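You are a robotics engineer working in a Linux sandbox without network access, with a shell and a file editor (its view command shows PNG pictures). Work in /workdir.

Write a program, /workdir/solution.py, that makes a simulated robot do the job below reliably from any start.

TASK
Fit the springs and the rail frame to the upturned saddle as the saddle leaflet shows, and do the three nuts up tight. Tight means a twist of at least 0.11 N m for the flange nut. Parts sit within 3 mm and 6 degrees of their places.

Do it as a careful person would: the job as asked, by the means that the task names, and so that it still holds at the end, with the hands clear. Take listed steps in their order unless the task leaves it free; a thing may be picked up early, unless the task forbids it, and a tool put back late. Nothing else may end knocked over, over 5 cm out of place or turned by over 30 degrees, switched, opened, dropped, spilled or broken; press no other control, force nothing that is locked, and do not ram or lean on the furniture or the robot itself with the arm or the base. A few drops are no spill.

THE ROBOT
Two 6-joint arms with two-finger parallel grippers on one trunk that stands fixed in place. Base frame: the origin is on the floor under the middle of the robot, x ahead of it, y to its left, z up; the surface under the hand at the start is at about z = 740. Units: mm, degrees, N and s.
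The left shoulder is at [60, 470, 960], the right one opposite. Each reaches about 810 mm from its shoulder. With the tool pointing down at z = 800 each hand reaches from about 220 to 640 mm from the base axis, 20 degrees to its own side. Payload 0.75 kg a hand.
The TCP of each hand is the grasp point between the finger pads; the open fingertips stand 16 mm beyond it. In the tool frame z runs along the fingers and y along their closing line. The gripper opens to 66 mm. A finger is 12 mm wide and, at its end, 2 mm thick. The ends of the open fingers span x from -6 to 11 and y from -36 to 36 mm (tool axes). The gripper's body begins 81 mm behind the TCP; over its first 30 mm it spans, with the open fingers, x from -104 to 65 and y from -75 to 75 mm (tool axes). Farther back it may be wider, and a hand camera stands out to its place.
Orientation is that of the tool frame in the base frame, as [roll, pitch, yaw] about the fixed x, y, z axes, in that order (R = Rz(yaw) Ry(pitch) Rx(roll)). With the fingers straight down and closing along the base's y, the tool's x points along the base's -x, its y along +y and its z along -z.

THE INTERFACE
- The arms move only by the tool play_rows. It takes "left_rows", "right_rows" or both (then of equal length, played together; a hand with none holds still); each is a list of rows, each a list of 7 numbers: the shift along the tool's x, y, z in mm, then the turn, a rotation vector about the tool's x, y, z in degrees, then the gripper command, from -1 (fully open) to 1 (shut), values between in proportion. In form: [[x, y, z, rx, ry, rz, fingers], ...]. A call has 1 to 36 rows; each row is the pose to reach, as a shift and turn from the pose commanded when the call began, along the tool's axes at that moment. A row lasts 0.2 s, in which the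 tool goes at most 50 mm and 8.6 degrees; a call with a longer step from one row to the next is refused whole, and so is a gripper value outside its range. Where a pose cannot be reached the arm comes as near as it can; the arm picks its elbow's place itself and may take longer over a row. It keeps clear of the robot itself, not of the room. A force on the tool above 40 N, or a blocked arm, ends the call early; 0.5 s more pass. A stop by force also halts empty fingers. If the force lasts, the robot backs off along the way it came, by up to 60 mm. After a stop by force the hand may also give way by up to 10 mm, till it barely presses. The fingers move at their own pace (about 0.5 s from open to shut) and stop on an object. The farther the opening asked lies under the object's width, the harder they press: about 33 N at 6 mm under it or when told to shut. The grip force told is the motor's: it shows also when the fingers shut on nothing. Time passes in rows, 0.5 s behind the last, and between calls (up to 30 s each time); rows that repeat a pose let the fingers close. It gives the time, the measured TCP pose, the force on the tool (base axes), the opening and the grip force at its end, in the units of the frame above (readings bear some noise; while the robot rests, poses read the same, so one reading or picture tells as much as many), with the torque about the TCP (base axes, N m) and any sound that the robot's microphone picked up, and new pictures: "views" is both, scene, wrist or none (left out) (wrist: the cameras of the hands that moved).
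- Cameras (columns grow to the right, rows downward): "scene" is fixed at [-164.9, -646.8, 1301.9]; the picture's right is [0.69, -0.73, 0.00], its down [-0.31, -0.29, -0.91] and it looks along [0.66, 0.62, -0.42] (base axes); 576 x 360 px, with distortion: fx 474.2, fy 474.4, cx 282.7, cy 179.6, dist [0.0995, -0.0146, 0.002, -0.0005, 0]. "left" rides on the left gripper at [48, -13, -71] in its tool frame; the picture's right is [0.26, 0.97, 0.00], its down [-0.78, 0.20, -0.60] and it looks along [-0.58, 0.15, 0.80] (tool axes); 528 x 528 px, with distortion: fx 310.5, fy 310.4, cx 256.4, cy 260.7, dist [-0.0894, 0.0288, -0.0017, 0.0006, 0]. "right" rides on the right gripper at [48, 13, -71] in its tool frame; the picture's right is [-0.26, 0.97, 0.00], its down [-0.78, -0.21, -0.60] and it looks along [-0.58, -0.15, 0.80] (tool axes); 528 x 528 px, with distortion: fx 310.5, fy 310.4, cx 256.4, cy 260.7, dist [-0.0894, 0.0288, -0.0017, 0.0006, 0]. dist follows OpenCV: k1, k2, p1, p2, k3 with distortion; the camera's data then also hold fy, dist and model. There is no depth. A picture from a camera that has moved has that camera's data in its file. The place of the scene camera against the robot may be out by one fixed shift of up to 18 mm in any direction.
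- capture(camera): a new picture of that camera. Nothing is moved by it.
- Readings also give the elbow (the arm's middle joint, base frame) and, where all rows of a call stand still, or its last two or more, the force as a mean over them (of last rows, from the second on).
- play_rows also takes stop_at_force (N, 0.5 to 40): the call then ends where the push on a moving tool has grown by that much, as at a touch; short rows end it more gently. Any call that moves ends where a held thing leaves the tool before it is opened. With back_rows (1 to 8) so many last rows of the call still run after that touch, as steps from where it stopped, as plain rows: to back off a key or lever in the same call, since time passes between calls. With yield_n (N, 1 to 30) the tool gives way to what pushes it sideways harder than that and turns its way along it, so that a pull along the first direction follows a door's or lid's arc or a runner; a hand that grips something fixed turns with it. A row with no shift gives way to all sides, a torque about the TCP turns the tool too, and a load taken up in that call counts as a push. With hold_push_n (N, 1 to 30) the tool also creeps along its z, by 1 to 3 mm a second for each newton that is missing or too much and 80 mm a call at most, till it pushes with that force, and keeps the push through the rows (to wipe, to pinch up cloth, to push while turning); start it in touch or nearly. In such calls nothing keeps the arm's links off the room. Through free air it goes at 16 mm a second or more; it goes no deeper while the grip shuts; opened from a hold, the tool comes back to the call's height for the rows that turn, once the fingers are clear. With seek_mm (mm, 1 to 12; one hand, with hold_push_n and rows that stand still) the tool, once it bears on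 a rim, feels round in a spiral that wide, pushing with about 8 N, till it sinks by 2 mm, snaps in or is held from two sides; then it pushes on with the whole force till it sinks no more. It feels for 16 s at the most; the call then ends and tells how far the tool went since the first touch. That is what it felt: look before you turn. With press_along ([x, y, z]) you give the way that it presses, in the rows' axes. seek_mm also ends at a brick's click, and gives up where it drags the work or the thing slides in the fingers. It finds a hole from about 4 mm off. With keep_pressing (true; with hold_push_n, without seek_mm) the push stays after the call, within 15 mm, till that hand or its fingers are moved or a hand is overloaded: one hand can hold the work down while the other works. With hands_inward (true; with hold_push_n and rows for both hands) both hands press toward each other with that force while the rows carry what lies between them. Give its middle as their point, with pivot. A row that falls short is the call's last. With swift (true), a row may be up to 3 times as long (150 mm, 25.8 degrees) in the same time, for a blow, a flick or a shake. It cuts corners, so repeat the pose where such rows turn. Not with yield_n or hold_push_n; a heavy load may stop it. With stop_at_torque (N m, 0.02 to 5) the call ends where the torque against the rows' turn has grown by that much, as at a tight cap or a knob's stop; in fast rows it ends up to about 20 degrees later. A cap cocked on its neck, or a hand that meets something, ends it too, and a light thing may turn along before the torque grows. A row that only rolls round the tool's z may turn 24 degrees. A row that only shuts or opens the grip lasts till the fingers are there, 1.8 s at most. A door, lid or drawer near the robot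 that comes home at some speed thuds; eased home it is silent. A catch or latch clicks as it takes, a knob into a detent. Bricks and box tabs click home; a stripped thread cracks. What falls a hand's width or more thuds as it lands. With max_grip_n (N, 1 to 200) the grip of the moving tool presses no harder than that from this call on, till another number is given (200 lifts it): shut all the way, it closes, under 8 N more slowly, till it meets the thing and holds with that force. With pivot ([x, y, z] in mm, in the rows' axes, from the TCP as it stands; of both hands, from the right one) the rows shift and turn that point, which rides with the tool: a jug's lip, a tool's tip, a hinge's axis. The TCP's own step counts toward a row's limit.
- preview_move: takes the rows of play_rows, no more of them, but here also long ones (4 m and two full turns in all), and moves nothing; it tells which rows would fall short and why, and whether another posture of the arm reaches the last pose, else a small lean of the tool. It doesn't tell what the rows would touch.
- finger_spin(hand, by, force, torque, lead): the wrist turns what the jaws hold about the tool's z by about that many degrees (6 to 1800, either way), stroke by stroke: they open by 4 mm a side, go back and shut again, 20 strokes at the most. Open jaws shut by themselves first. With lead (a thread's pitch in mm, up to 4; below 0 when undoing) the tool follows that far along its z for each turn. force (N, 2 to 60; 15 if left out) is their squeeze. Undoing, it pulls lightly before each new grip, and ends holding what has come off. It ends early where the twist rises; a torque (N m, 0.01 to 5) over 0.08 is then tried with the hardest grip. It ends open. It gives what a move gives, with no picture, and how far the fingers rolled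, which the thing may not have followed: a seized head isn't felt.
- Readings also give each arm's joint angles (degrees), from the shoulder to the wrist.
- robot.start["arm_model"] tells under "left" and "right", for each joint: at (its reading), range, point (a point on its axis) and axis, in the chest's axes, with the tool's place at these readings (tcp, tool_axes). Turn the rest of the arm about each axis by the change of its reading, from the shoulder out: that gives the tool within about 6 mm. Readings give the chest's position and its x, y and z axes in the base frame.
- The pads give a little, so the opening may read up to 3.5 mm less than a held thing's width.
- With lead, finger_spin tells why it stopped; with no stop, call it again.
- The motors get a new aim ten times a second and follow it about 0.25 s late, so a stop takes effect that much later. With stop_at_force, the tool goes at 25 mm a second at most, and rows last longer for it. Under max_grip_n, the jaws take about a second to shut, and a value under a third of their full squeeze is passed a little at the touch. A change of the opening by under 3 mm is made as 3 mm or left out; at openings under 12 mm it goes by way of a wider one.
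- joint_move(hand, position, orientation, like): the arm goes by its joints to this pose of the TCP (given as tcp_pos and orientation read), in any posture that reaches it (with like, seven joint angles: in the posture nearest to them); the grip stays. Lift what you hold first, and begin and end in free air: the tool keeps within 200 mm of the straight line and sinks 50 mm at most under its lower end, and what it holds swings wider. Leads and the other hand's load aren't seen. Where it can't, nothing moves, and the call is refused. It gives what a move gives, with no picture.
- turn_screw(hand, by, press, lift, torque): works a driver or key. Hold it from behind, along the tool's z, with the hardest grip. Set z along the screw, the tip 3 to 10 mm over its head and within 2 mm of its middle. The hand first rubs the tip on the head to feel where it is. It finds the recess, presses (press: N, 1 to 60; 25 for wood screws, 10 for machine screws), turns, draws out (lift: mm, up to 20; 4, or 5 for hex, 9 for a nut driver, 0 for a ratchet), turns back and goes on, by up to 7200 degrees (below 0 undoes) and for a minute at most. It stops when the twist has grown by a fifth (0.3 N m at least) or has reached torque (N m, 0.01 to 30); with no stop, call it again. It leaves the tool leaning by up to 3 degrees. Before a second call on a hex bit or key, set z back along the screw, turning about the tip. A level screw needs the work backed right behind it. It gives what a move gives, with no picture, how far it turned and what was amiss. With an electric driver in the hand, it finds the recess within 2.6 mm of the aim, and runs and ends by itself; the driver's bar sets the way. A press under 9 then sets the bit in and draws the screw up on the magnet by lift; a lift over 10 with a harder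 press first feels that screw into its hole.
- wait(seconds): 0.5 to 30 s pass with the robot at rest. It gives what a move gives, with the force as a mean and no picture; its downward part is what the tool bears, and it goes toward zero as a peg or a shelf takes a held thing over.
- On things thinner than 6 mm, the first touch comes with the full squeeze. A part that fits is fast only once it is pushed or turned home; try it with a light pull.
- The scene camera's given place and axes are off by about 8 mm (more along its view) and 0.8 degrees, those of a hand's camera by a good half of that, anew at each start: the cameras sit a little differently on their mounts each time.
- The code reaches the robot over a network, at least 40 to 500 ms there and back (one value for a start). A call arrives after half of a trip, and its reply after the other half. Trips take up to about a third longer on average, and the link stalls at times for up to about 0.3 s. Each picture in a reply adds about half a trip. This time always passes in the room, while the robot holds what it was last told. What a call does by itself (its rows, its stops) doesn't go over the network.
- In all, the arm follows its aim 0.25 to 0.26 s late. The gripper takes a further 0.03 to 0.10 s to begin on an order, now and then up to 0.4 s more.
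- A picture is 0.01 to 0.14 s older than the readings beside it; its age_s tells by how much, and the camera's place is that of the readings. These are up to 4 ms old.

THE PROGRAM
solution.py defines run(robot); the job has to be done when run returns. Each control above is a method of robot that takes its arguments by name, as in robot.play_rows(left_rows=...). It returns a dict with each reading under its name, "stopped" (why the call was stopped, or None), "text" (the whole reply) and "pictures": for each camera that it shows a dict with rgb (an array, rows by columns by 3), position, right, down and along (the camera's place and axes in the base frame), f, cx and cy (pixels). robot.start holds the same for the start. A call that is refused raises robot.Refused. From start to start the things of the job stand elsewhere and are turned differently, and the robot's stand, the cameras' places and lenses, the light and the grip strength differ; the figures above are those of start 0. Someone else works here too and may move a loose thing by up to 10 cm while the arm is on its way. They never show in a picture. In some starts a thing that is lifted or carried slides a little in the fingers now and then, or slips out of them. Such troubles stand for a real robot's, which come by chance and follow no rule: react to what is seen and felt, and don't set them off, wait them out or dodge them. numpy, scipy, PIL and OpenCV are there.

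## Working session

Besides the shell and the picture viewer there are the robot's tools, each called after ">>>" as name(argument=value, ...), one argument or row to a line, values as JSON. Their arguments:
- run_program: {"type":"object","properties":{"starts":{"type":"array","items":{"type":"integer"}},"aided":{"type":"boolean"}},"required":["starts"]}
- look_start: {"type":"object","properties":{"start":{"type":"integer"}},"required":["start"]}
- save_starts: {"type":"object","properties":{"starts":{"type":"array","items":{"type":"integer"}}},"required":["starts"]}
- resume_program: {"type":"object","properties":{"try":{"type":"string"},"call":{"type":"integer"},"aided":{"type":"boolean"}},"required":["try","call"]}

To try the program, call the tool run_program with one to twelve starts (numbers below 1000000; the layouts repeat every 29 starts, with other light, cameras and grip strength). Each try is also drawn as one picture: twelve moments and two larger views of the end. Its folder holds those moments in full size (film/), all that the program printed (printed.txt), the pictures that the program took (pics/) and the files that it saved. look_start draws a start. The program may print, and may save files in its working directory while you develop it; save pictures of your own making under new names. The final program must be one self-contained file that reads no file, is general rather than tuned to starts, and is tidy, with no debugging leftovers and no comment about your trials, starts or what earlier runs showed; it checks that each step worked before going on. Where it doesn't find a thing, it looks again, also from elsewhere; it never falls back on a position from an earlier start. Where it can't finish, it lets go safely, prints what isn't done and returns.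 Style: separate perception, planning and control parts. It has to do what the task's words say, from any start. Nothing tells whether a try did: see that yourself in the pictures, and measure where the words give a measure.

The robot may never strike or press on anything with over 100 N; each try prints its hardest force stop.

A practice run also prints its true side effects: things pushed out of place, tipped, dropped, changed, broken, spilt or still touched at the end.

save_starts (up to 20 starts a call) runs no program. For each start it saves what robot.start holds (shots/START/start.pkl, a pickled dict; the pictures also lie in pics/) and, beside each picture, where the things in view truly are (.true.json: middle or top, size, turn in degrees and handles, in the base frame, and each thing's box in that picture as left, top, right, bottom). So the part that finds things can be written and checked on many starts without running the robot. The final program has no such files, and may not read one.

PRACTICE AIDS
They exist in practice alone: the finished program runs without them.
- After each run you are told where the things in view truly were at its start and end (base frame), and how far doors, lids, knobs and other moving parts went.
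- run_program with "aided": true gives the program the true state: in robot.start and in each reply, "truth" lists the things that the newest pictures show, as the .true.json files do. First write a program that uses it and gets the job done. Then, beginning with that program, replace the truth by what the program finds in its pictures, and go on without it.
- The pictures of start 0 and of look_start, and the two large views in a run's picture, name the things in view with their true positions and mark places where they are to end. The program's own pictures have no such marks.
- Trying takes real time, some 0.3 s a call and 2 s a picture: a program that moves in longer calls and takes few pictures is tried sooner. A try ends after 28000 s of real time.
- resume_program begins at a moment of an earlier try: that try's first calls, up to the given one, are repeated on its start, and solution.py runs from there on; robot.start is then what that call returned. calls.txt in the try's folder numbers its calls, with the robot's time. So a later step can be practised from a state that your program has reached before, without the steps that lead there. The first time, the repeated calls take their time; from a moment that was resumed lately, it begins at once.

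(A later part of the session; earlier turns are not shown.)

```bash
cd /workdir && cat src/70*.py src/80*.py
```

```text
# ======================================================================================
# Planning: where the tool goes
# ======================================================================================

DOWN = np.diag([-1.0, 1.0, -1.0])
LEAST_ELBOW = 24.0


def tool_at(tip, yaw, pitch=0.0):
    """The tool with its fingertips at a point, pointing down and by `pitch` toward `yaw`."""
    rotation = spin(2, yaw) @ spin(1, -pitch) @ DOWN
    return pose(tip - rotation @ FINGERTIP, rotation)


def raised(poses, height):
    return pose((0, 0, height)) @ poses


def excess(values, scale):
    return (np.maximum(values, 0) / scale) ** 2


def strain(arm, tools):
    """How awkward a pose, or each of a stack of poses, is for an arm: 0 is easy, infinite out of reach."""
    joints = arm.joints_for(tools)
    room = np.minimum(joints - arm.linkage.low, arm.linkage.high - joints)
    _, _, elbow, forearm, wrist, roll = joints.T
    reachable = (elbow > LEAST_ELBOW) & (wrist > 14) & (room.min(-1) > 4) & (np.abs(forearm) < 110)
    cost = excess(45 - elbow, 20) + excess(40 - wrist, 15) + excess(30 - room[..., 5], 25) + (roll / 150) ** 2
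    return np.where(reachable, cost, np.inf)


def outward(arm, point):
    return bearing(np.subtract(point, arm.shoulder))


def viewpoint(arm, point, distance, turn_by=0.0):
    """A pose from which the hand's camera sees the point well clear of the fingers."""
    def option(pitch):
        rotation = tool_at(np.zeros(3), outward(arm, point) + turn_by, pitch)[:3, :3]
        tool = pose(point - rotation @ (arm.mount[:3, 3] * (1, 0, 1) + distance * unit((-0.36, 0, 0.93))), rotation)
        return strain(arm, tool) + ((pitch + 5) / 20) ** 2, tool

    cost, tool = min((option(pitch) for pitch in range(-10, 46, 5)), key=lambda entry: entry[0])
    return tool if np.isfinite(cost) else None


def straight_path(arm, start, end):
    """Joint angles along a straight line of the fingertips. The wrist turns the way its joints allow."""
    first, last = arm.joints_for(start), arm.joints_for(end)
    tips = carry(start, FINGERTIP), carry(end, FINGERTIP)
    count = 2 + int(max(length(tips[1] - tips[0]) / 8, np.abs(last - first).max() / 2))
    twist = twist_between(start, end)
    path = []
    for share in np.linspace(0, 1, count):
        blend = first + share * (last - first)
        near = length(twist[3:]) < 20 and abs(last[5] - first[5]) < 90
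        rotation = turn(share * twist[3:]) @ start[:3, :3] if near else arm.tool_for(blend)[:3, :3]
        joints = arm.joints_for(pose(tips[0] + share * (tips[1] - tips[0]) - rotation @ FINGERTIP, rotation))
        usable = np.abs(joints - blend)[3:].max() < 45 and joints[2] > 12 and abs(joints[5]) < 174
        if not usable:
            return [first + share * (last - first) for share in np.linspace(0, 1, count)]
        path.append(joints)
    return path


def paced(linkage, path, step, swing_step):
    """The path cut into rows of at most so many mm and degrees, with a soft start and end."""
    tools = [linkage.tool(joints) for joints in path]
    twists = np.array([twist_between(a, b) for a, b in zip(tools, tools[1:])])
    costs = np.maximum(np.linalg.norm(twists[:, :3], axis=1) / step, np.linalg.norm(twists[:, 3:], axis=1) / swing_step)
    marks = np.r_[0, np.cumsum(costs + 1e-9)]
    speeds = next(speeds for speeds in (np.minimum(np.minimum(0.45 * np.arange(1, n + 1), 0.3 * np.arange(n, 0, -1)), 1)
                                        for n in itertools.count(1)) if speeds.sum() >= marks[-1])
    stops = np.cumsum(speeds) / speeds.sum() * marks[-1]
    return np.array([np.interp(stops, marks, column) for column in np.transpose(path)]).T


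# ======================================================================================
# Planning: grips, room for the hand, and ways over the obstacles
# ======================================================================================

TIP_HALF_WIDTH = 5.5


def finger_points(corners, opening):
    return np.concatenate([(corners + shift) * mirror for mirror, shift in finger_frames(opening)])


def clearance(tool, openings, balls, between=np.False_):
    """The least gap from the hand to the balls. The fingers ignore those under them or marked as `between`."""
    local = carry(inverse(tool), balls[:, :3])
    gaps = [hull.distance(local) - balls[:, 3] for hull in HAND_HULLS]
    lowest = carry(tool, finger_points(FINGER_CORNERS[0], openings[0]))[:, 2].min()
    outer = (balls[:, 2] + balls[:, 3] > lowest - 0.8) & ~between
    for opening in openings:
        folded = np.c_[local[outer, 0], np.abs(local[outer, 1]) - opening / 2, local[outer, 2]]
        gaps += [hull.distance(folded) - balls[outer, 3] for hull in FINGER_HULLS]
    return float(np.concatenate(gaps + [[100.0]]).min())


def floor_gaps(tools, opening):
    """How high the fingers and the hand's body are over the board or the table, for each of a stack of poses."""
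    def gaps(points):
        points = points @ tools[:, :3, :3].transpose(0, 2, 1) + tools[:, None, :3, 3]
        return (points[..., 2] - floor_height(points)).min(1)

    body = [corners[corners[:, 2] == corners[:, 2].max()] for corners in HAND_CORNERS]
    body = [(a + b) / 2 for corners in body for a, b in itertools.combinations_with_replacement(corners, 2)]
    return gaps(finger_points(FINGER_CORNERS[0], opening)), gaps(np.r_[body, np.concatenate(HAND_CORNERS)])


def pinch(point, yaw, pitch):
    """The tool with the lowest corner of its fingertips level with a point between them."""
    return tool_at(point + TIP_HALF_WIDTH * abs(np.sin(np.radians(pitch))) * Z_AXIS, yaw, pitch)


class Grips:
    """The ways to take a kind of part, as tool poses in its frame.

    spots: where it may be pinched, each with a cost. Grips of one family hold the part alike; `flats` are
    the yaws at which the fingers can close on it; leaning fingers reach `past` the spot.
    """

    def __init__(self, kind, width, spots, yaws=range(0, 360, 15), pitches=range(0, 41, 5), flats=None, own=None, past=0):
        self.width, tools, costs, families, usable = width, [], [], [], []
        for (index, (point, cost)), yaw, pitch in itertools.product(enumerate(spots), yaws, pitches):
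            tool = pinch(point, yaw, pitch) @ pose(past * abs(np.sin(np.radians(pitch))) * Z_AXIS)
            if own is None or clearance(tool, (width, width + Berth.SLACK), own) > 1:
                tools.append(tool)
                costs.append(cost + min((pitch / 25) ** 2, 3.0))
                families.append((index, pitch, yaw % kind.period if kind.period > 60 else 0))
                usable.append(flats is None or yaw in flats)
        self.tools, self.costs, self.usable = np.array(tools), np.array(costs), np.array(usable)
        self.family = np.unique(families, axis=0, return_inverse=True)[1].ravel()

    def best_of_families(self, costs):
        best = np.full((self.family.max() + 1, len(costs)), np.inf)
        np.minimum.at(best, self.family, costs.T)
        return best.T


class Berth:
    """A pose at which a part is taken or left, going straight up or down by `rise`.

    costs: of each grip for each arm; taking, leaving: the least of each family for each arm.
    """

    SLACK = 12.0        # how much wider than the part the fingers are

    def __init__(self, arms, part, where, rise=40.0):
        self.arms, self.part, self.where, self.grips = arms, part, where, GRIPS[part.kind]
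        self.tools, self.examined = where @ self.grips.tools, False
        fingers, body = floor_gaps(self.tools, self.grips.width + self.SLACK)
        low = np.where((body > 4) & (fingers > -1), excess(14 - body, 5), np.inf)
        self._set_costs(np.array([strain(arm, self.tools) + strain(arm, raised(self.tools, rise)) for arm in arms])
                        + low + self.grips.costs / 2)

    def _set_costs(self, costs):
        self.costs, self.taking_costs = costs, np.where(self.grips.usable, costs, np.inf)
        self.leaving, self.taking = (self.grips.best_of_families(each) for each in (costs, self.taking_costs))

    def examine(self, scene):
        """Counts the want of room for the hand into the costs."""
        kind, width, balls = self.part.kind, self.grips.width, scene.obstacles(but=self.part)
        apart = np.linalg.norm(balls[:, :2] - self.where[:2, 3], axis=1)
        near = (apart < 230) & (balls[:, 2] + balls[:, 3] > self.where[2, 3] - 25)
        beneath = apart[near] < (kind.radius + 3 if kind.period <= 60 and self.where[2, 2] > 0.7 else 0)
        crowding = np.full(len(self.tools), np.inf)
        for index in np.flatnonzero(self.costs.min(0) < 15):
            gap = min(clearance(raised(self.tools[index], z), (width, width + self.SLACK), balls[near], beneath)
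                      for z in (0, 14))
            crowding[index] = excess(12 - gap, 5) if gap > 1.5 else np.inf
        self._set_costs(self.costs + crowding)
        self.examined = True
        return self

    def grip(self, costs, family):
        return self.grips.tools[np.argmin(np.where(self.grips.family == family, costs, np.inf))]


def on_axis(*levels):
    return [(z * Z_AXIS, cost) for z, cost in levels]


SPRING_PITCHES = [*range(-40, 66, 5), 80, 90]
GRIPS = {
    LOWER_CUP: Grips(LOWER_CUP, 42, on_axis((-3.5, 0), (0.4, 2))),
    UPPER_CUP: Grips(UPPER_CUP, 42, on_axis((2, 0))),
    LARGE_SPRING: Grips(LARGE_SPRING, 39, on_axis((34, 0), (44, 1)), pitches=SPRING_PITCHES, past=5),
    NOSE_SPRING: Grips(NOSE_SPRING, 23.5, on_axis((20, 0), (27, 1)), pitches=SPRING_PITCHES, past=5),
    BRACE: Grips(BRACE, 16, on_axis((-3.5, 0), (0.4, 2)), (0, 180), range(-20, 46, 5)),
    NUT: Grips(NUT, NUT_FLATS, on_axis((3.5, 0)), pitches=range(0, 31, 5), flats=range(30, 360, 60)),
    FRAME: Grips(FRAME, 28.8, [(TUBE * (1, 1, 0) + z * Z_AXIS, cost) for z, cost in ((6, 0), (14.5, 0.5))],
                 range(0, 360, 10), range(-15, 41, 5), own=np.c_[Body(FRAME.solids[:-1], np.eye(4)).surface()])}


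class Move:
    """The best way for one arm to carry a part from one berth to another."""

    def __init__(self, source, target):
        totals = source.taking + target.leaving
        which, self.family = np.unravel_index(np.argmin(totals), totals.shape)
        self.arm, self.source, self.target = source.arms[which], source, target
        self.grip = source.grip(source.taking_costs[which], self.family)
        self.goal = self.goal_at(target)

    def goal_at(self, berth):
        """The part's pose at a berth; a round part may be turned to suit the arm."""
        return berth.where @ berth.grip(berth.costs[berth.arms.index(self.arm)], self.family) @ inverse(self.grip)


def rests(scene, arms, part, count=120):
    """Berths on free parts of the board where a part can be set down."""
    kind, skyline = part.kind, Skyline(scene.obstacles(but=part), 8.0)
    yaws = range(0, kind.period, 20) if kind.period > 60 else [0]
    groups = [[flat_pose(0, 0, 0, yaw) @ (FRAME_LYING if kind is FRAME else np.eye(4)) for yaw in yaws]]
    if part.lying and not part.sharp:
        on_side = pose((-kind.height / 2, 0, kind.radius), turn(90 * Y_AXIS))
        groups.append([flat_pose(0, 0, 0, yaw) @ on_side for yaw in range(0, 360, 30)])
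    outline = part.at(np.eye(4)).surface()[0][::3]

    def free(where):
        points = carry(where, outline)
        return (np.all(np.abs(points[:, :2]) < BOARD_HALF - 4) and skyline.shortfall(points * (1, 1, 0)) <= 8.0
                and not scene.in_saddle(points).any())

    berths = []
    for attitudes in groups:
        poses = [shifted(attitude, (x, y, 0)) for attitude in attitudes
                 for x in range(-132, 133, 12) for y in range(-340, 341, 17)]
        shuffled = (poses[index] for index in np.random.default_rng(0).permutation(len(poses)))
        berths += [Berth(arms, part, where) for where in itertools.islice(filter(free, shuffled), count)]
    return berths


def cheapest_route(scene, layers):
    """The cost and the berths of the cheapest route through one berth of each layer."""
    for _ in range(25):
        costs, routes = np.zeros(len(layers[-1])), [[berth] for berth in layers[-1]]
        for here, there in reversed(list(zip(layers, layers[1:]))):
            onward = np.array([berth.leaving.ravel() for berth in there]) + costs[:, None]
            totals = np.array([berth.taking.ravel() for berth in here]) + onward.min(0)
            nexts = onward.argmin(0)[totals.argmin(1)]
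            costs, routes = totals.min(1), [[berth] + routes[index] for berth, index in zip(here, nexts)]
        route = routes[costs.argmin()]
        if np.isinf(costs.min()) or all(berth.examined for berth in route):
            return costs.min(), route
        for berth in {berth for berth in route if not berth.examined}:
            berth.examine(scene)
    return cheapest_route(scene, [[berth for berth in layer if berth.examined] for layer in layers])


def plan_move(scene, arms, parts, where, rise):
    """The first move that brings one of the parts toward a pose, and whether it gets there; None if none does."""
    detour, best_cost, best = 4.0, np.inf, None
    ends = [([Berth(arms, part, start).examine(scene) for start in part.like_poses()],
             [Berth(arms, part, where, rise).examine(scene)]) for part in parts]
    for stops in range(3):
        for sources, targets in ends:
            if best_cost > detour * stops + 1.5:
                between = [rests(scene, arms, sources[0].part)] * stops if stops else []
                cost, route = cheapest_route(scene, [sources, *between, targets]) if all(between) else (np.inf, None)
                if cost + detour * stops < best_cost:
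                    best_cost, best = cost + detour * stops, (Move(*route[:2]), stops == 0)
    return best


class Strokes:
    """The best way to turn a nut: an arm whose hand leans by `pitch` and swings clockwise from `first` to `last`."""

    DEPTH, SPARE, OPENING = 4.0, 12, 27.0       # the fingertips over the nut's foot; spare yaw at both ends

    def __init__(self, scene, arms, nut):
        self.cost, balls = np.inf, scene.obstacles(but=nut)
        foot = nut.pose[:3, 3] - (NUT_SEATS - NUT_SLIDES) * Z_AXIS
        beneath = np.linalg.norm(balls[:, :2] - foot[:2], axis=1) < 15
        for arm, pitch in itertools.product(arms, range(0, 40, 3)):
            yaws = outward(arm, foot) + np.arange(168, -169, -6)
            tools = np.array([pinch(foot + self.DEPTH * Z_AXIS, yaw, pitch) for yaw in yaws])
            costs = np.maximum(strain(arm, tools), strain(arm, raised(tools, 20)))
            for index in np.flatnonzero(np.isfinite(costs)):
                costs[index] += excess(6 - clearance(tools[index], (self.OPENING,), balls, beneath), 2)
            for sweep in (60, 120, 180, 240, 300):
                windows = np.lib.stride_tricks.sliding_window_view(costs, (sweep + 2 * self.SPARE) // 6 + 1).max(1)
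                cost = windows.min() + 240 / sweep + (pitch / 20) ** 2 + pitch * sweep / 1500
                if cost < self.cost:
                    self.cost, self.arm, self.pitch = cost, arm, pitch
                    self.first = yaws[windows.argmin()] - self.SPARE
                    self.last = self.first - sweep


class Skyline:
    """The height of whatever stands within a margin of each place."""

    CELL, LOW, SHAPE = 4.0, np.array([-420.0, -720.0]), (220, 360)

    def __init__(self, balls, margin, least=0.0):
        heights = np.full(self.SHAPE, least, np.float32)
        np.maximum.at(heights, self._cells(balls), balls[:, 2] + balls[:, 3])
        size = 2 * int((margin + 6) / self.CELL) + 1
        self.heights = cv2.dilate(heights, cv2.getStructuringElement(cv2.MORPH_ELLIPSE, (size, size))) + margin

    def _cells(self, points):
        return tuple(np.clip(np.rint((points[:, :2] - self.LOW) / self.CELL).astype(int), 0, np.array(self.SHAPE) - 1).T)

    def shortfall(self, points):
        return float((self.heights[self._cells(points)] - points[:, 2]).max())


def hand_points(opening):
    """Points all over the lower side of the hand."""
    def edges(corners):
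        return np.concatenate([along(a, b, 14) for a, b in itertools.combinations(corners, 2)] + [corners])

    return np.concatenate([finger_points(edges(corners), opening) for corners in FINGER_CORNERS]
                          + [edges(corners) for corners in HAND_CORNERS])


def way_over(arm, end, balls, margin):
    """Joint angles from where the arm is to a pose, arching over the obstacles with what it holds."""
    points = hand_points(arm.opening)
    if arm.held:
        points = np.r_[points, arm.held.at(arm.hold).surface()[0]]
    tools = np.array([arm.tool_for(joints) for joints in straight_path(arm, arm.tool, end)])
    skyline = Skyline(balls, margin, LARGE_SPRING.height - 5)
    heights = np.array([tool[2, 3] + max(skyline.shortfall(carry(tool, points)), 0) for tool in tools])
    heights = np.minimum(np.maximum.accumulate(heights), np.maximum.accumulate(heights[::-1])[::-1])
    run = np.r_[0, np.cumsum(np.linalg.norm(np.diff(tools[:, :2, 3], axis=0), axis=1))]
    heights = np.maximum(heights, (heights - 1.5 * np.abs(run[:, None] - run)).max(1))
    tools = [within_reach(arm, raised(tool, height - tool[2, 3])) for tool, height in zip(tools, heights)]
    return [arm.joints, *(arm.joints_for(tool) for tool in tools), arm.joints_for(end)]


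def within_reach(arm, tool):
    """The pose, leaned outward about the fingertips as far as the arm needs to reach it."""
    tip = carry(tool, FINGERTIP)
    axis = np.cross(unit((tip - arm.shoulder) * (1, 1, 0)), Z_AXIS)
    leaned = (turned_about(tool, tip, angle * axis) for angle in range(0, 40))
    return next((option for option in leaned if arm.joints_for(option)[2] > LEAST_ELBOW - 4), tool)


# ======================================================================================
# Control: one arm
# ======================================================================================


class Setback(Exception):
    """A step did not go as planned."""


def grip_for(opening):
    return float(np.clip(1 - 2 * opening / FULL_OPENING, -1, 1))


class Lag:
    """How far each joint stays behind its aim: by its sag, and by its friction while it moves."""

    SPREAD, SCATTER, MOST = 0.15, 0.2, 0.6

    def __init__(self):
        self.bias, self.doubt = np.zeros(6), np.full(6, self.SPREAD ** 2)
        self.borne, self.astray = np.zeros(6), False

    def sag(self, joints):
        upper, hand = np.cos(np.radians([joints[1], joints[1] + joints[2] + joints[4]]))
        return self.bias - self.borne + (0, -0.4 - 1.1 * upper, -0.37, 0, -0.33 * hand, 0)

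    @staticmethod
    def friction(joints):
        return np.array([0.1, 0.4 + 0.5 * np.cos(np.radians(joints[1])), 0.33, 0.09, 0.17, 0.07])

    def moved(self, change):
        """What was learnt holds near one posture only."""
        kept = np.exp(-length(change[:5]) / 80)
        self.bias, self.doubt = kept * self.bias, kept ** 2 * self.doubt + (1 - kept ** 2) * self.SPREAD ** 2

    def learn(self, aim, joints, heading):
        surprise, friction = aim - joints - self.sag(joints), self.friction(joints)
        surprise -= np.where(heading != 0, heading * friction, np.clip(surprise, -friction - 0.2, friction + 0.2))
        gain = self.doubt / (self.doubt + self.SCATTER ** 2)
        self.bias = np.clip(self.bias + gain * np.clip(surprise, -0.8, 0.8), -self.MOST, self.MOST)
        self.doubt = np.where(heading != 0, 1 - gain, 1) * self.doubt + 0.05 ** 2

    def taken_over(self, joints):
        """After a stop the robot takes the measured pose for its aim, and bears the sag by itself."""
        self.borne, self.astray = self.borne + self.sag(joints), True


class Arm:
    """Moves an arm to true poses on the board, in spite of its friction and its false readings."""

    def __init__(self, robot, side, scene):
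        self.robot, self.side, self.scene = robot, side, scene
        self.linkage = Linkage(robot.start, side)
        self.mount, self.finger_views, self.wood = MOUNTS[side], [], 0.4
        self.errors, self.oriented = ArmErrors(self.linkage, self.mount, np.eye(4)), False
        self.joints = self.linkage.solve(read_pose(robot.start, side))
        self.lag, self.grip, self.held, self.hold = Lag(), -1.0, None, None
        self.aim = self.joints + self.lag.sag(self.joints)
        self._read(robot.start)

    # ---- poses

    @property
    def tool(self):
        return self.tool_for(self.joints)

    @property
    def tip(self):
        return carry(self.tool, FINGERTIP)

    @property
    def shoulder(self):
        return carry(self.errors.base, self.linkage.shoulder)

    @property
    def twist(self):
        """The torque against a clockwise turn of the hand, in N m."""
        return -float(np.dot(self.reply[self.side + "_torque"], self.linkage.tool(self.joints)[:3, 2]))

    def tool_for(self, joints):
        return self.errors.camera(joints) @ inverse(self.mount)

    def joints_for(self, tool):
        return self.errors.joints_for(tool @ self.mount)

    # ---- calls

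    def _call(self, control, **arguments):
        try:
            self._read(getattr(self.robot, control)(**arguments))
        except self.robot.Refused as refusal:
            raise Setback(f"the {self.side} arm refused a move: {refusal}") from None

    def _read(self, reply):
        joints = self.linkage.solve(read_pose(reply, self.side))
        self.errors.moved(joints - self.joints)
        self.reply, self.joints = reply, joints
        self.opening = float(reply[self.side + "_opening"])

    def _play(self, aims, **options):
        """Sends joint aims as rows. Tells whether all were played."""
        origin = inverse(self.linkage.tool(self.aim))
        steps = [origin @ self.linkage.tool(aim) for aim in aims]
        rows = [[*map(float, step[:3, 3]), *map(float, rotvec_of(step)), self.grip] for step in steps]
        self._call("play_rows", **{self.side + "_rows": rows}, **options)
        whole = not self.reply["stopped"] and "out of reach" not in self.reply["text"]
        self.aim = np.array(aims[-1])
        if not whole or "hold_push_n" in options:
            self.aim = self.joints.copy()
            self.lag.taken_over(self.joints)
        return whole

    def jump(self, tool):
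        """Goes by the joints through free air; after that the motors' aim is known exactly."""
        joints = self.joints_for(tool)
        aim = joints + Lag().sag(joints)
        target = self.linkage.tool(aim)
        angles = Rotation.from_matrix(target[:3, :3]).as_euler("xyz", degrees=True)
        self._call("joint_move", hand=self.side, position=target[:3, 3].tolist(), orientation=angles.tolist(),
                   like=[float(angle) for angle in self.reply[self.side + "_joint angles"]])
        self.lag, self.aim = Lag(), aim

    def follow(self, path, step=30.0, swing_step=6.2, opening=None, look=False, learn=True, **options):
        """Follows joint angles, leading each joint by its friction, and then lets the friction go slack.

        The fingers go to `opening` first. Tells whether the arm got to the end.
        """
        rows = paced(self.linkage, path, step, swing_step)
        self.lag.moved(rows[-1] - self.joints)
        heading, mark, aims = np.zeros(6), self.joints, []
        if opening is not None:
            self.grip, aims = grip_for(opening), [self.aim]
        for joints in rows:
            moving = np.abs(joints - mark) > 0.04
            heading, mark = np.where(moving, np.sign(joints - mark), heading), np.where(moving, joints, mark)
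            aims.append(joints + self.lag.sag(joints) + heading * self.lag.friction(joints))
        arrival = aims[-1]
        aims += [arrival, arrival, rows[-1] + self.lag.sag(rows[-1])]
        pieces = np.array_split(aims, 1 + (len(aims) - 1) // 36)
        for piece in pieces:
            views = {"views": "wrist"} if look and piece is pieces[-1] else {}
            if not self._play(piece, **views, **options):
                return False
        if learn:
            self.lag.learn(arrival, self.joints, heading)
        return True

    def _proceed(self, path, options):
        if not self.follow(path, **options):
            raise Setback(f"the {self.side} arm was stopped on its way")
        return self.see() if options.get("look") else None

    def go(self, tool, **options):
        """Goes along a straight line."""
        return self._proceed(straight_path(self, self.tool, tool), options)

    def travel(self, tool, margin=20.0, **options):
        """Goes to a pose over whatever is in the way."""
        return self._proceed(way_over(self, tool, self.scene.obstacles(), margin), options)

    def rise(self, height, look=False):
        """Goes up into free air, and there regains a known aim if that was lost."""
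        astray = self.lag.astray
        picture = self.go(within_reach(self, raised(self.tool, height)), step=12, learn=False, look=look and not astray)
        if astray:
            self.jump(self.tool)
        return self.look() if look and astray else picture

    def nudge(self, point, shift, twist=0.0):
        """Shifts a point of the hand a little sideways by the wrist alone, whose friction is least."""
        _, points, axes = self.linkage.chain(self.joints + self.errors.offset)
        points, axes = carry(self.errors.base, points[3:]), axes[3:] @ self.errors.base[:3, :3].T
        slopes = np.c_[np.radians(np.cross(axes, point - points))[:, :2], axes[:, 2]].T
        change = np.clip(np.linalg.lstsq(slopes, np.r_[shift[:2], twist], rcond=None)[0], -3, 3)
        return self._proceed([self.joints, self.joints + np.r_[0, 0, 0, change]], {"look": True, "learn": False})

    def feel_down(self, force, width):
        """Presses straight down and feels round for a hole."""
        below = self.linkage.tool(self.joints_for(raised(self.tool, -20)))
        way = unit(carry(inverse(self.linkage.tool(self.joints)), below[:3, 3]))
        self._play([self.aim] * 3, hold_push_n=force, seek_mm=width, press_along=way.tolist(), views="wrist")
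        return self.see()

    def turn_on(self, change):
        """Moves the joints' aim on by a change, whatever holds them back."""
        return self._play([self.aim + change] * 2)

    def set_opening(self, opening):
        self.grip = grip_for(opening)
        self._play([self.aim])

    # ---- seeing

    def picture(self):
        """The picture of the last reply, at the pose that the readings suggest."""
        picture = Picture(self.reply["pictures"][self.side])
        if self.opening > 60 and self.held is None and len(self.finger_views) < 6:
            self.finger_views.append((copy.copy(picture), self.opening))
            self.mount = fit_mount(self.side, self.finger_views).pose
        picture.pose = self.errors.camera(self.joints)
        picture.free = free_of_fingers(picture, self.mount, self.opening)
        return picture

    def see(self):
        """The picture of the last reply, placed by what it shows of the board."""
        picture, errors = self.picture(), self.errors
        fit = self.scene.locate_camera(picture, errors.spread(self.joints), self._held_before)
        if fit.count > 150 and fit.share < 0.4:
            errors = errors.doubting_base(10, 3)
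            fit = self.scene.locate_camera(picture, errors.spread(self.joints), self._held_before)
            if fit.share < 0.45:
                self.oriented = False
                raise Setback("the board is not where it was")
        if fit.share >= 0.4 and fit.support > 25:
            self.errors, picture.pose = errors, fit.pose
            errors.learn(self.joints, fit)
            self.scene.follow_saddle(fit)
        self.scene.judge_wood(picture, self.wood)
        self.wood = picture.wood
        return picture

    def _held_before(self, camera):
        return [self.held.at(camera @ inverse(self.mount) @ self.hold)] if self.held else []

    def look(self, place=True):
        self._play([self.aim], views="wrist")
        return self.see() if place else None

    def find_board(self):
        """Looks for the saddle in the last picture, with no knowledge of where the board is."""
        picture, best = self.picture(), None
        picture.pose = self.linkage.tool(self.joints) @ self.mount
        for _, saddle in saddle_guesses(picture):
            errors = ArmErrors(self.linkage, self.mount, self.scene.saddle.pose @ inverse(saddle)).doubting_base(10, 5)
            picture.pose = errors.camera(self.joints)
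            fit = self.scene.locate_camera(picture, errors.spread(self.joints))
            if fit.share > 0.52 and fit.support > (best[0].support if best else 160):
                best = fit, errors
        if best:
            self.errors, self.oriented = best[1], True
            self.errors.learn(self.joints, best[0])
```

```bash
cd /workdir && cat src/85*.py src/87*.py src/90*.py
```

```text
# ======================================================================================
# Control: taking a part and putting it in its place
# ======================================================================================


class Handling:
    """One arm's work on one part, along a planned move."""

    def __init__(self, move):
        self.move, self.arm, self.scene, self.part = move, move.arm, move.arm.scene, move.source.part
        self.kind, self.width = self.part.kind, GRIPS[self.part.kind].width
        self.steady_hold, self.anchor, self.place = None, None, None

    # ---- taking

    def take(self):
        arm, part, grip = self.arm, self.part, self.move.grip
        part.pose = self.move.source.where
        arm.grip = -1.0
        self._resight(arm.travel(raised(part.pose @ grip, 55), 25, look=True), 4.0)
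        arm.grip = grip_for(self.width + Berth.SLACK)
        cover = part.surface()[0][:, 2].max() - carry(part.pose @ grip, FINGERTIP)[2]
        self._resight(arm.go(raised(part.pose @ grip, np.clip(cover + 5, 10, 18)), step=15, look=True), 1.5)
        target = part.pose @ grip
        for attempt in range(3):
            arm.go(target, step=8, learn=attempt == 0)
            if length((inverse(target) @ arm.tool)[:3, 3] * (0.8, 0.5, 1)) < 1.5:
                break
        arm.set_opening(0)
        self.scene.loose.remove(part)
        arm.held, arm.hold = part, inverse(arm.tool) @ part.pose
        arm.hold[1, 3] = inverse(grip)[1, 3]
        self.steady_hold = arm.hold
        self._check_grip()
        self._find_in_hand(arm.rise(30, look=True))

    def _resight(self, picture, doubt):
        fit = self.scene.pin_down(self.part, [picture], doubt)
        if fit.share < self.kind.least_share:
            raise Setback(f"the {self.kind.name} is not where it was")
        self.part.pose = fit.pose

    @property
    def gripped(self):
        return self.arm.held is self.part and -4.5 < self.arm.opening - self.width < 3.0

    def _check_grip(self):
        if not self.gripped:
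            raise Setback(f"the {self.kind.name} is not held rightly")

    def _find_in_hand(self, picture):
        """Measures how the part sits in the fingers, and looks more widely if it seems to have slid."""
        arm = self.arm
        self._check_grip()
        tool = picture.pose @ inverse(arm.mount)
        where = tool @ nudged(arm.hold, 0.5 * twist_between(arm.hold, self.steady_hold))

        def fit_within(*sigmas):
            spread = np.kron(np.eye(2), tool[:3, :3]) * sigmas
            spread[:3] += np.radians(np.cross(spread[3:].T, where[:3, 3] - carry(tool, FINGERTIP))).T
            return fit_body(self.part.at(where), [picture], self.scene.bodies(), spread)

        near, wide = fit_within(1.0, 0.4, 1.0, 1.0, 2.5, 1.0), fit_within(3.0, 0.5, 3.0, 1.5, 8.0, 3.0)
        if wide.share > max(near.share + 0.12, self.kind.least_share) and wide.support > near.support:
            arm.hold = self.steady_hold = inverse(tool) @ wide.pose
        elif near.share > self.kind.least_share:
            arm.hold = inverse(tool) @ near.pose

    # ---- putting

    def put_on(self, step):
        """Puts the part on the saddle, lets go, and sees whether it sits there."""
        scene, part = self.scene, self.part
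        self._head_for(scene.saddle, self.move.goal, step.gates[0] - step.drop + 18)
        if len(step.gates) > 1:
            self._align(step.gates[0] + 5, 3.0)
        self._thread(step.gates[-1] - step.drop)
        self._lower(4.0)
        self._let_go()
        scene.add_fitted(part, raised(self.place, -step.drop))
        scene.saddle_touched()
        return self.arm.rise(35, look=True)

    def set_down(self, goal):
        """Stands the part on the board."""
        self._head_for(self.scene.board, goal, 40)
        self._align(9, 4.0)
        self._lower(1.0)
        self._let_go()
        self.scene.loose.append(self.part)
        self._resight(self.arm.rise(45, look=True), 2.0)

    def _head_for(self, anchor, goal, height):
        self.anchor, self.place = anchor, inverse(anchor.pose) @ goal
        self.place = pose(self.place[:3, 3], turn(swing(self.place[:3, 2], Z_AXIS) * (anchor is self.scene.saddle))
                          @ self.place[:3, :3])
        self.arm.travel(self._tool_for(height), 12)

    def _goal(self, height):
        return raised(self.anchor.pose @ self.place, height)

    def _tool_for(self, height):
        return within_reach(self.arm, self._goal(height) @ inverse(self.arm.hold))

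    @property
    def height(self):
        """Of the held part over its place."""
        return (self.arm.tool @ self.arm.hold)[2, 3] - self._goal(0)[2, 3]

    def _align(self, height, tolerance):
        """Brings the part to a height over its place, and there into line with it."""
        arm = self.arm
        picture = arm.go(self._tool_for(height), step=10, look=True)
        for _ in range(4):
            self._find_in_hand(picture)
            where = arm.tool @ arm.hold
            miss = twist_between(where, self._goal(height))
            twist = miss[5] if self.kind.period > 60 else 0.0
            posed = abs(miss[2]) < 3 and length(miss[3:5]) < 3
            if posed and length(miss[:2]) + abs(twist) < tolerance:
                break
            if posed and length(miss[:2]) < 3:
                picture = arm.nudge(where[:3, 3], miss[:3], twist)
            else:
                picture = arm.go(self._tool_for(height), step=10, look=True)

    def _thread(self, gate):
        """Gets the part over what it meets at the height `gate`: by sight, and else by feel."""
        arm = self.arm
        for attempt in range(6):
            self._align(gate + 4.5, 1.0)
            self.scene.saddle_touched()
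            self._find_in_hand(arm.go(self._tool_for(gate - 9), step=3, learn=False, look=True))
            if self.height > gate - 3.5 and attempt % 2:
                self.scene.saddle_touched()
                self._find_in_hand(arm.feel_down(4, 3 + attempt // 2))
            if self.height < gate - 3.5:
                return
            self.scene.saddle_touched()
            arm.rise(7)
        raise Setback(f"the {self.kind.name} does not go onto its stud")

    def _lower(self, slack):
        """Lowers the part to its place, pushing a little more if it stops short."""
        for push in (0, 4):
            if self.height > slack * (0.5 if push == 0 else 1):
                self.scene.saddle_touched()
                self._find_in_hand(self.arm.go(self._tool_for(-push), step=8, learn=False, look=True))

    def _let_go(self):
        arm = self.arm
        self.part.pose = arm.tool @ arm.hold
        arm.follow([arm.joints, arm.joints], learn=False)
        arm.set_opening(self.width + Berth.SLACK)
        arm.held = None


# ======================================================================================
# Control: running a nut down its stud and tightening it
# ======================================================================================


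class Tightening:
    """Turns a nut in strokes about its stud, taking a fresh grip on its flats for each."""

    SEATED, ENOUGH, TARGET = 0.13, 0.2, 0.25     # N m; the reading holds up to 0.07 of the wrist's own friction

    def __init__(self, strokes, nut):
        self.strokes, self.nut, self.arm, self.scene = strokes, nut, strokes.arm, strokes.arm.scene
        tip = min(STUD_TIPS, key=lambda tip: length((tip - nut.place[:3, 3])[:2]))
        self.seat, self.aside, self.yaw = tip[2] - NUT_SEATS, np.zeros(3), strokes.first

    def run(self):
        self._approach()
        sweep, turned, misses = self.strokes.first - self.strokes.last, 0.0, 0
        while turned < 12 * 360 and misses < 6:
            start, careful = self.yaw, self._height < 1.3 * NUT_LEAD
            end = max(self.strokes.last, start - 120) if careful else self.strokes.last
            whole = self._stroke(end, 7.0 if careful else 9.0 + 0.035 * sweep)
            on_flats = NUT_FLATS - 1.5 < self.arm.opening < NUT_FLATS + 3.2
            turned += start - self.yaw
            if on_flats:
                self._nut_turned(start - self.yaw)
            else:
                misses += 1
                self._move_nut(1.5 if self.arm.opening > NUT_FLATS else -1.0, 0)
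            if whole and on_flats:
                self._swing_back(look=careful or turned // 200 != (turned - start + self.yaw) // 200)
            else:
                self._withdraw()
                self._approach()
                if not whole and self._tighten():
                    return self._withdraw()
                misses += not whole
        raise Setback("a flange nut does not come tight")

    # ---- where the nut is

    @property
    def _height(self):
        return self.nut.place[2, 3] - self.seat

    def _move_nut(self, rise, yaw):
        place = self.nut.place
        z = np.clip(place[2, 3] + rise, self.seat, self.seat + NUT_SEATS - NUT_SLIDES + 1)
        self.nut.place = flat_pose(*place[:2, 3], z, bearing(place[:3, 0]) + yaw)
        self.nut.pose = self.scene.saddle.pose @ self.nut.place

    def _nut_turned(self, angle):
        self._move_nut(-NUT_LEAD * angle / 360, self.yaw + 30 - bearing(self.nut.pose[:3, 0]))

    def _sight(self, picture, yaw_doubt):
        fit = fit_body(self.nut, [picture], self.scene.bodies(but=self.nut), np.diag([0.8, 0.8, 0.5, 0.5, 0.5, yaw_doubt]))
        if fit.share > 0.4:
            twist = twist_between(self.nut.pose, fit.pose)
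            self.aside = 0.6 * twist[:3] * (1, 1, 0)
            self._move_nut(0, twist[5])

    def _first_flats(self):
        """The first yaw in the hand's swing at which the fingers lie on two flats."""
        first = self.strokes.first + self.strokes.SPARE
        return first - (first - bearing(self.nut.pose[:3, 0]) - 30) % 60

    # ---- moves

    def _tool(self, yaw, height=0.0):
        return pinch(self.nut.pose[:3, 3] + self.aside + (self.strokes.DEPTH + height) * Z_AXIS, yaw, self.strokes.pitch)

    def _arc(self, end, rise=0.0):
        shares = np.linspace(0, 1, 2 + int(abs(end - self.yaw) / 4))[1:]
        return [self.arm.joints] + [self.arm.joints_for(self._tool(self.yaw + share * (end - self.yaw), share * rise))
                                    for share in shares]

    def _approach(self):
        arm = self.arm
        arm.grip, self.yaw = grip_for(self.strokes.OPENING), self._first_flats()
        arm.travel(self._tool(self.yaw, 24), 8)
        self._sight(arm.go(self._tool(self.yaw, 11), step=8, look=True), 15.0)
        self.yaw = self._first_flats()
        arm.go(self._tool(self.yaw), step=5)
        self._centre()

    def _centre(self):
        for _ in range(2):
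            target = self._tool(self.yaw)
            if length((inverse(target) @ self.arm.tool)[:3, 3] * (1, 0.6, 1)) > 2.3:
                self.arm.go(target, step=5, learn=False)

    def _stroke(self, end, swing_step):
        """Grips and turns. Tells whether the nut gave way all along."""
        middle = (self.yaw + end) / 2
        whole = self.arm.follow(self._arc(end, -NUT_LEAD * (self.yaw - end) / 360), swing_step=swing_step, opening=0,
                                learn=False, swift=True, stop_at_torque=self.SEATED)
        self.yaw = middle + wrapped(bearing(-self.arm.tool[:3, 0]) - middle)
        self.scene.saddle_touched()
        return whole

    def _swing_back(self, look):
        start = self._first_flats()
        if not self.arm.follow(self._arc(start), swing_step=18, opening=self.strokes.OPENING, look=look, swift=True):
            raise Setback(f"the {self.arm.side} arm was stopped at a flange nut")
        self.yaw = start
        if look:
            self._sight(self.arm.see(), 3.0)
        self._centre()

    def _withdraw(self):
        self.arm.set_opening(self.strokes.OPENING)
        self.arm.rise(22)

    def _tighten(self):
        """Turns on by small steps. Tells whether the twist rose high enough."""
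        arm, peak = self.arm, 0.0
        arm.set_opening(0)
        for _ in range(8):
            arm.turn_on(arm.joints_for(self._tool(self.yaw - 3)) - arm.joints_for(self._tool(self.yaw)))
            self.yaw -= 3
            peak = max(peak, arm.twist if arm.opening > NUT_FLATS - 1.5 else 0.0)
            if peak > self.TARGET or (peak > self.ENOUGH and arm.twist < peak - 0.03):
                break
        self.scene.saddle_touched()
        if peak < self.ENOUGH:
            self._withdraw()
            self._approach()
        return peak >= self.ENOUGH


# ======================================================================================
# The job
# ======================================================================================


class Job:
    PATIENCE = 8        # setbacks in one step
    OVERVIEWS = [(450, 40), (450, -80), (450, 160), (520, 0), (400, -40)]       # base frame
    SIGHTS = {"left": [(-120, 130), (70, 130), (70, 310), (-120, 330)],
              "right": [(-120, -60), (80, -40), (70, -240), (-100, -300)]}
    CLOSE_SIGHTS = [(x, y) for x, ys in ((-165, range(-360, 361, 144)), (-25, range(360, -361, -144)),
                                         (115, range(-360, 361, 144))) for y in ys]
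    LOOKS = ((FRAME,), (LARGE_SPRING,), (LOWER_CUP, UPPER_CUP), (BRACE,), (NOSE_SPRING,), (NUT,))

    def __init__(self, robot):
        self.scene = Scene()
        self.arms = [Arm(robot, side, self.scene) for side in ("left", "right")]
        self.steps, self.slack_nuts = leaflet_steps(), []
        self.handling, self.surveyed = None, False

    def undone(self):
        return ([f"the {step.name} is not fitted" for step in self.steps]
                + [f"the {step.name} is not tight" for step, _ in self.slack_nuts])

    def run(self):
        setbacks = 0
        while self.undone() and setbacks < self.PATIENCE:
            try:
                if setbacks:
                    self.recover()
                self.fit_next(setbacks) if self.steps else self.tighten_next()
                setbacks = 0
            except Setback as setback:
                print(f"Setback: {setback}.")
                setbacks, self.surveyed = setbacks + 1, False
        self.stand_clear()

    # ---- looking

    def orient(self, arm):
        """Finds the board from above, if the arm has lost it or not yet seen it."""
        if arm.oriented:
            return
        arm.errors = ArmErrors(arm.linkage, arm.mount, np.eye(4))
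        known = [carry(inverse(other.errors.base), (-25, 20, 0))[:2] for other in self.arms if other.oriented]
        for index, (x, y) in enumerate(known + self.OVERVIEWS):
            tool = viewpoint(arm, np.array([x, y, TABLE_Z + 30]), 330, 20 * (index % 3))
            if tool is not None and not arm.oriented:
                arm.jump(tool)
                arm.look(place=False)
                arm.find_board()
        if not arm.oriented:
            raise Setback("the saddle cannot be found")

    def survey(self, effort):
        """Finds all loose parts anew; looks closer, and from other sides, while one that is needed is missing."""
        pictures = []
        for arm in self.arms:
            self.make_room(arm)
            if not arm.oriented:
                self.orient(arm)
                pictures.append(arm.see())
            pictures += self.view(arm, self.SIGHTS[arm.side], 300, 0)
        self.scene.loose = []
        if not self.discover(pictures):
            for arm, sign in zip(self.arms, (1, -1)):
                self.make_room(arm)
                pictures = pictures[-14:] + self.view(arm, [(x, y) for x, y in self.CLOSE_SIGHTS if sign * y > 0],
                                                      230, (30, -30, 0)[effort % 3])
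                if self.discover(pictures):
                    break
        self.surveyed = True

    def view(self, arm, points, distance, turn_by):
        tools = [viewpoint(arm, np.array([x, y, 10.0]), distance, turn_by) for x, y in points]
        balls = self.scene.obstacles()
        return [arm.travel(tool, 15, look=True) for tool in tools
                if tool is not None and clearance(tool, (FULL_OPENING,), balls) > 15]

    def missing(self, kinds):
        return sum(step.kind in kinds for step in self.steps) - sum(part.kind in kinds for part in self.scene.loose)

    def discover(self, pictures):
        for kinds in self.LOOKS:
            if self.missing(kinds) > 0:
                self.scene.discover(kinds, pictures, Scene.LOW, Scene.HIGH, self.missing(kinds))
        return all(self.missing(kinds) <= 0 for kinds in self.LOOKS)

    # ---- working

    def fit_next(self, effort):
        step = self.steps[0]
        if not self.surveyed or not any(part.kind is step.kind for part in self.scene.loose):
            self.survey(effort)
        for _ in range(4):
            parts = [part for part in self.scene.loose if part.kind is step.kind]
            plan = plan_move(self.scene, self.arms, parts, raised(self.scene.saddle.pose @ step.place, step.drop),
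                             step.gates[0] + 12)
            if plan is None:
                raise Setback(f"the {step.kind.name} cannot be {'reached' if parts else 'found'}")
            move, direct = plan
            self.make_room(move.arm)
            self.handling = Handling(move)
            self.handling.take()
            if direct:
                self.check_seat(step, self.handling.part, self.handling.put_on(step))
                return
            self.handling.set_down(move.goal)
        raise Setback(f"the {step.kind.name} cannot be brought to its place")

    def check_seat(self, step, part, picture):
        fit = self.scene.refit(part, [picture], 1.5, 2.0, 2.0, 8.0 if part.kind is NUT else 1.0)
        self.steps.remove(step)
        if part.kind is NUT:
            self.slack_nuts.append((step, part))

    def tighten_next(self):
        _, nut = self.slack_nuts[0]
        for arm in self.arms:
            if not arm.oriented:
                self.make_room(arm)
                self.orient(arm)
        strokes = Strokes(self.scene, self.arms, nut)
        if np.isinf(strokes.cost):
            raise Setback("a flange nut cannot be reached")
        self.make_room(strokes.arm)
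        Tightening(strokes, nut).run()
        self.slack_nuts.pop(0)

    # ---- keeping out of the way

    def park(self, arm):
        home = tool_at(np.array([300.0, 380.0 if arm.side == "left" else -380.0, 990.0]), 0)
        if length((arm.linkage.tool(arm.joints) - home)[:3, 3]) < 60:
            return
        if arm.oriented:
            arm.travel(arm.errors.base @ home, 25)
        else:
            arm.jump(arm.errors.base @ home)

    def make_room(self, arm):
        for other in self.arms:
            if other is not arm:
                self.park(other)

    def recover(self):
        """Frees both hands and lifts them clear of the work."""
        for arm in self.arms:
            if arm.held and self.handling.gripped:
                arm.rise(max(125 - (arm.tool @ arm.hold)[2, 3], 5))
                self.set_aside(arm)
            elif arm.held or arm.grip > 0.9:
                arm.held = None
                arm.set_opening(min(arm.opening + 14, FULL_OPENING))
            if arm.lag.astray or arm.tip[2] < 135:
                arm.rise(max(135 - arm.tip[2], 10))

    def set_aside(self, arm):
        move = self.handling.move

        def cost(berth):
            return berth.leaving[self.arms.index(arm), move.family] + length((berth.where[:3, 3] - arm.tip)[:2]) / 150

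        berths = [berth.examine(self.scene) for berth in sorted(rests(self.scene, self.arms, arm.held), key=cost)[:6]]
        self.handling.set_down(move.goal_at(min(berths + [move.source], key=cost)))

    def stand_clear(self):
        for _ in range(3):
            try:
                self.recover()
                for arm in self.arms:
                    self.park(arm)
                return
            except Setback as setback:
                print(f"Setback: {setback}.")


def run(robot):
    job = Job(robot)
    job.run()
    undone = job.undone()
    print("Not done: " + "; ".join(undone) + "." if undone else "The saddle is assembled and its three nuts are tight.")
```

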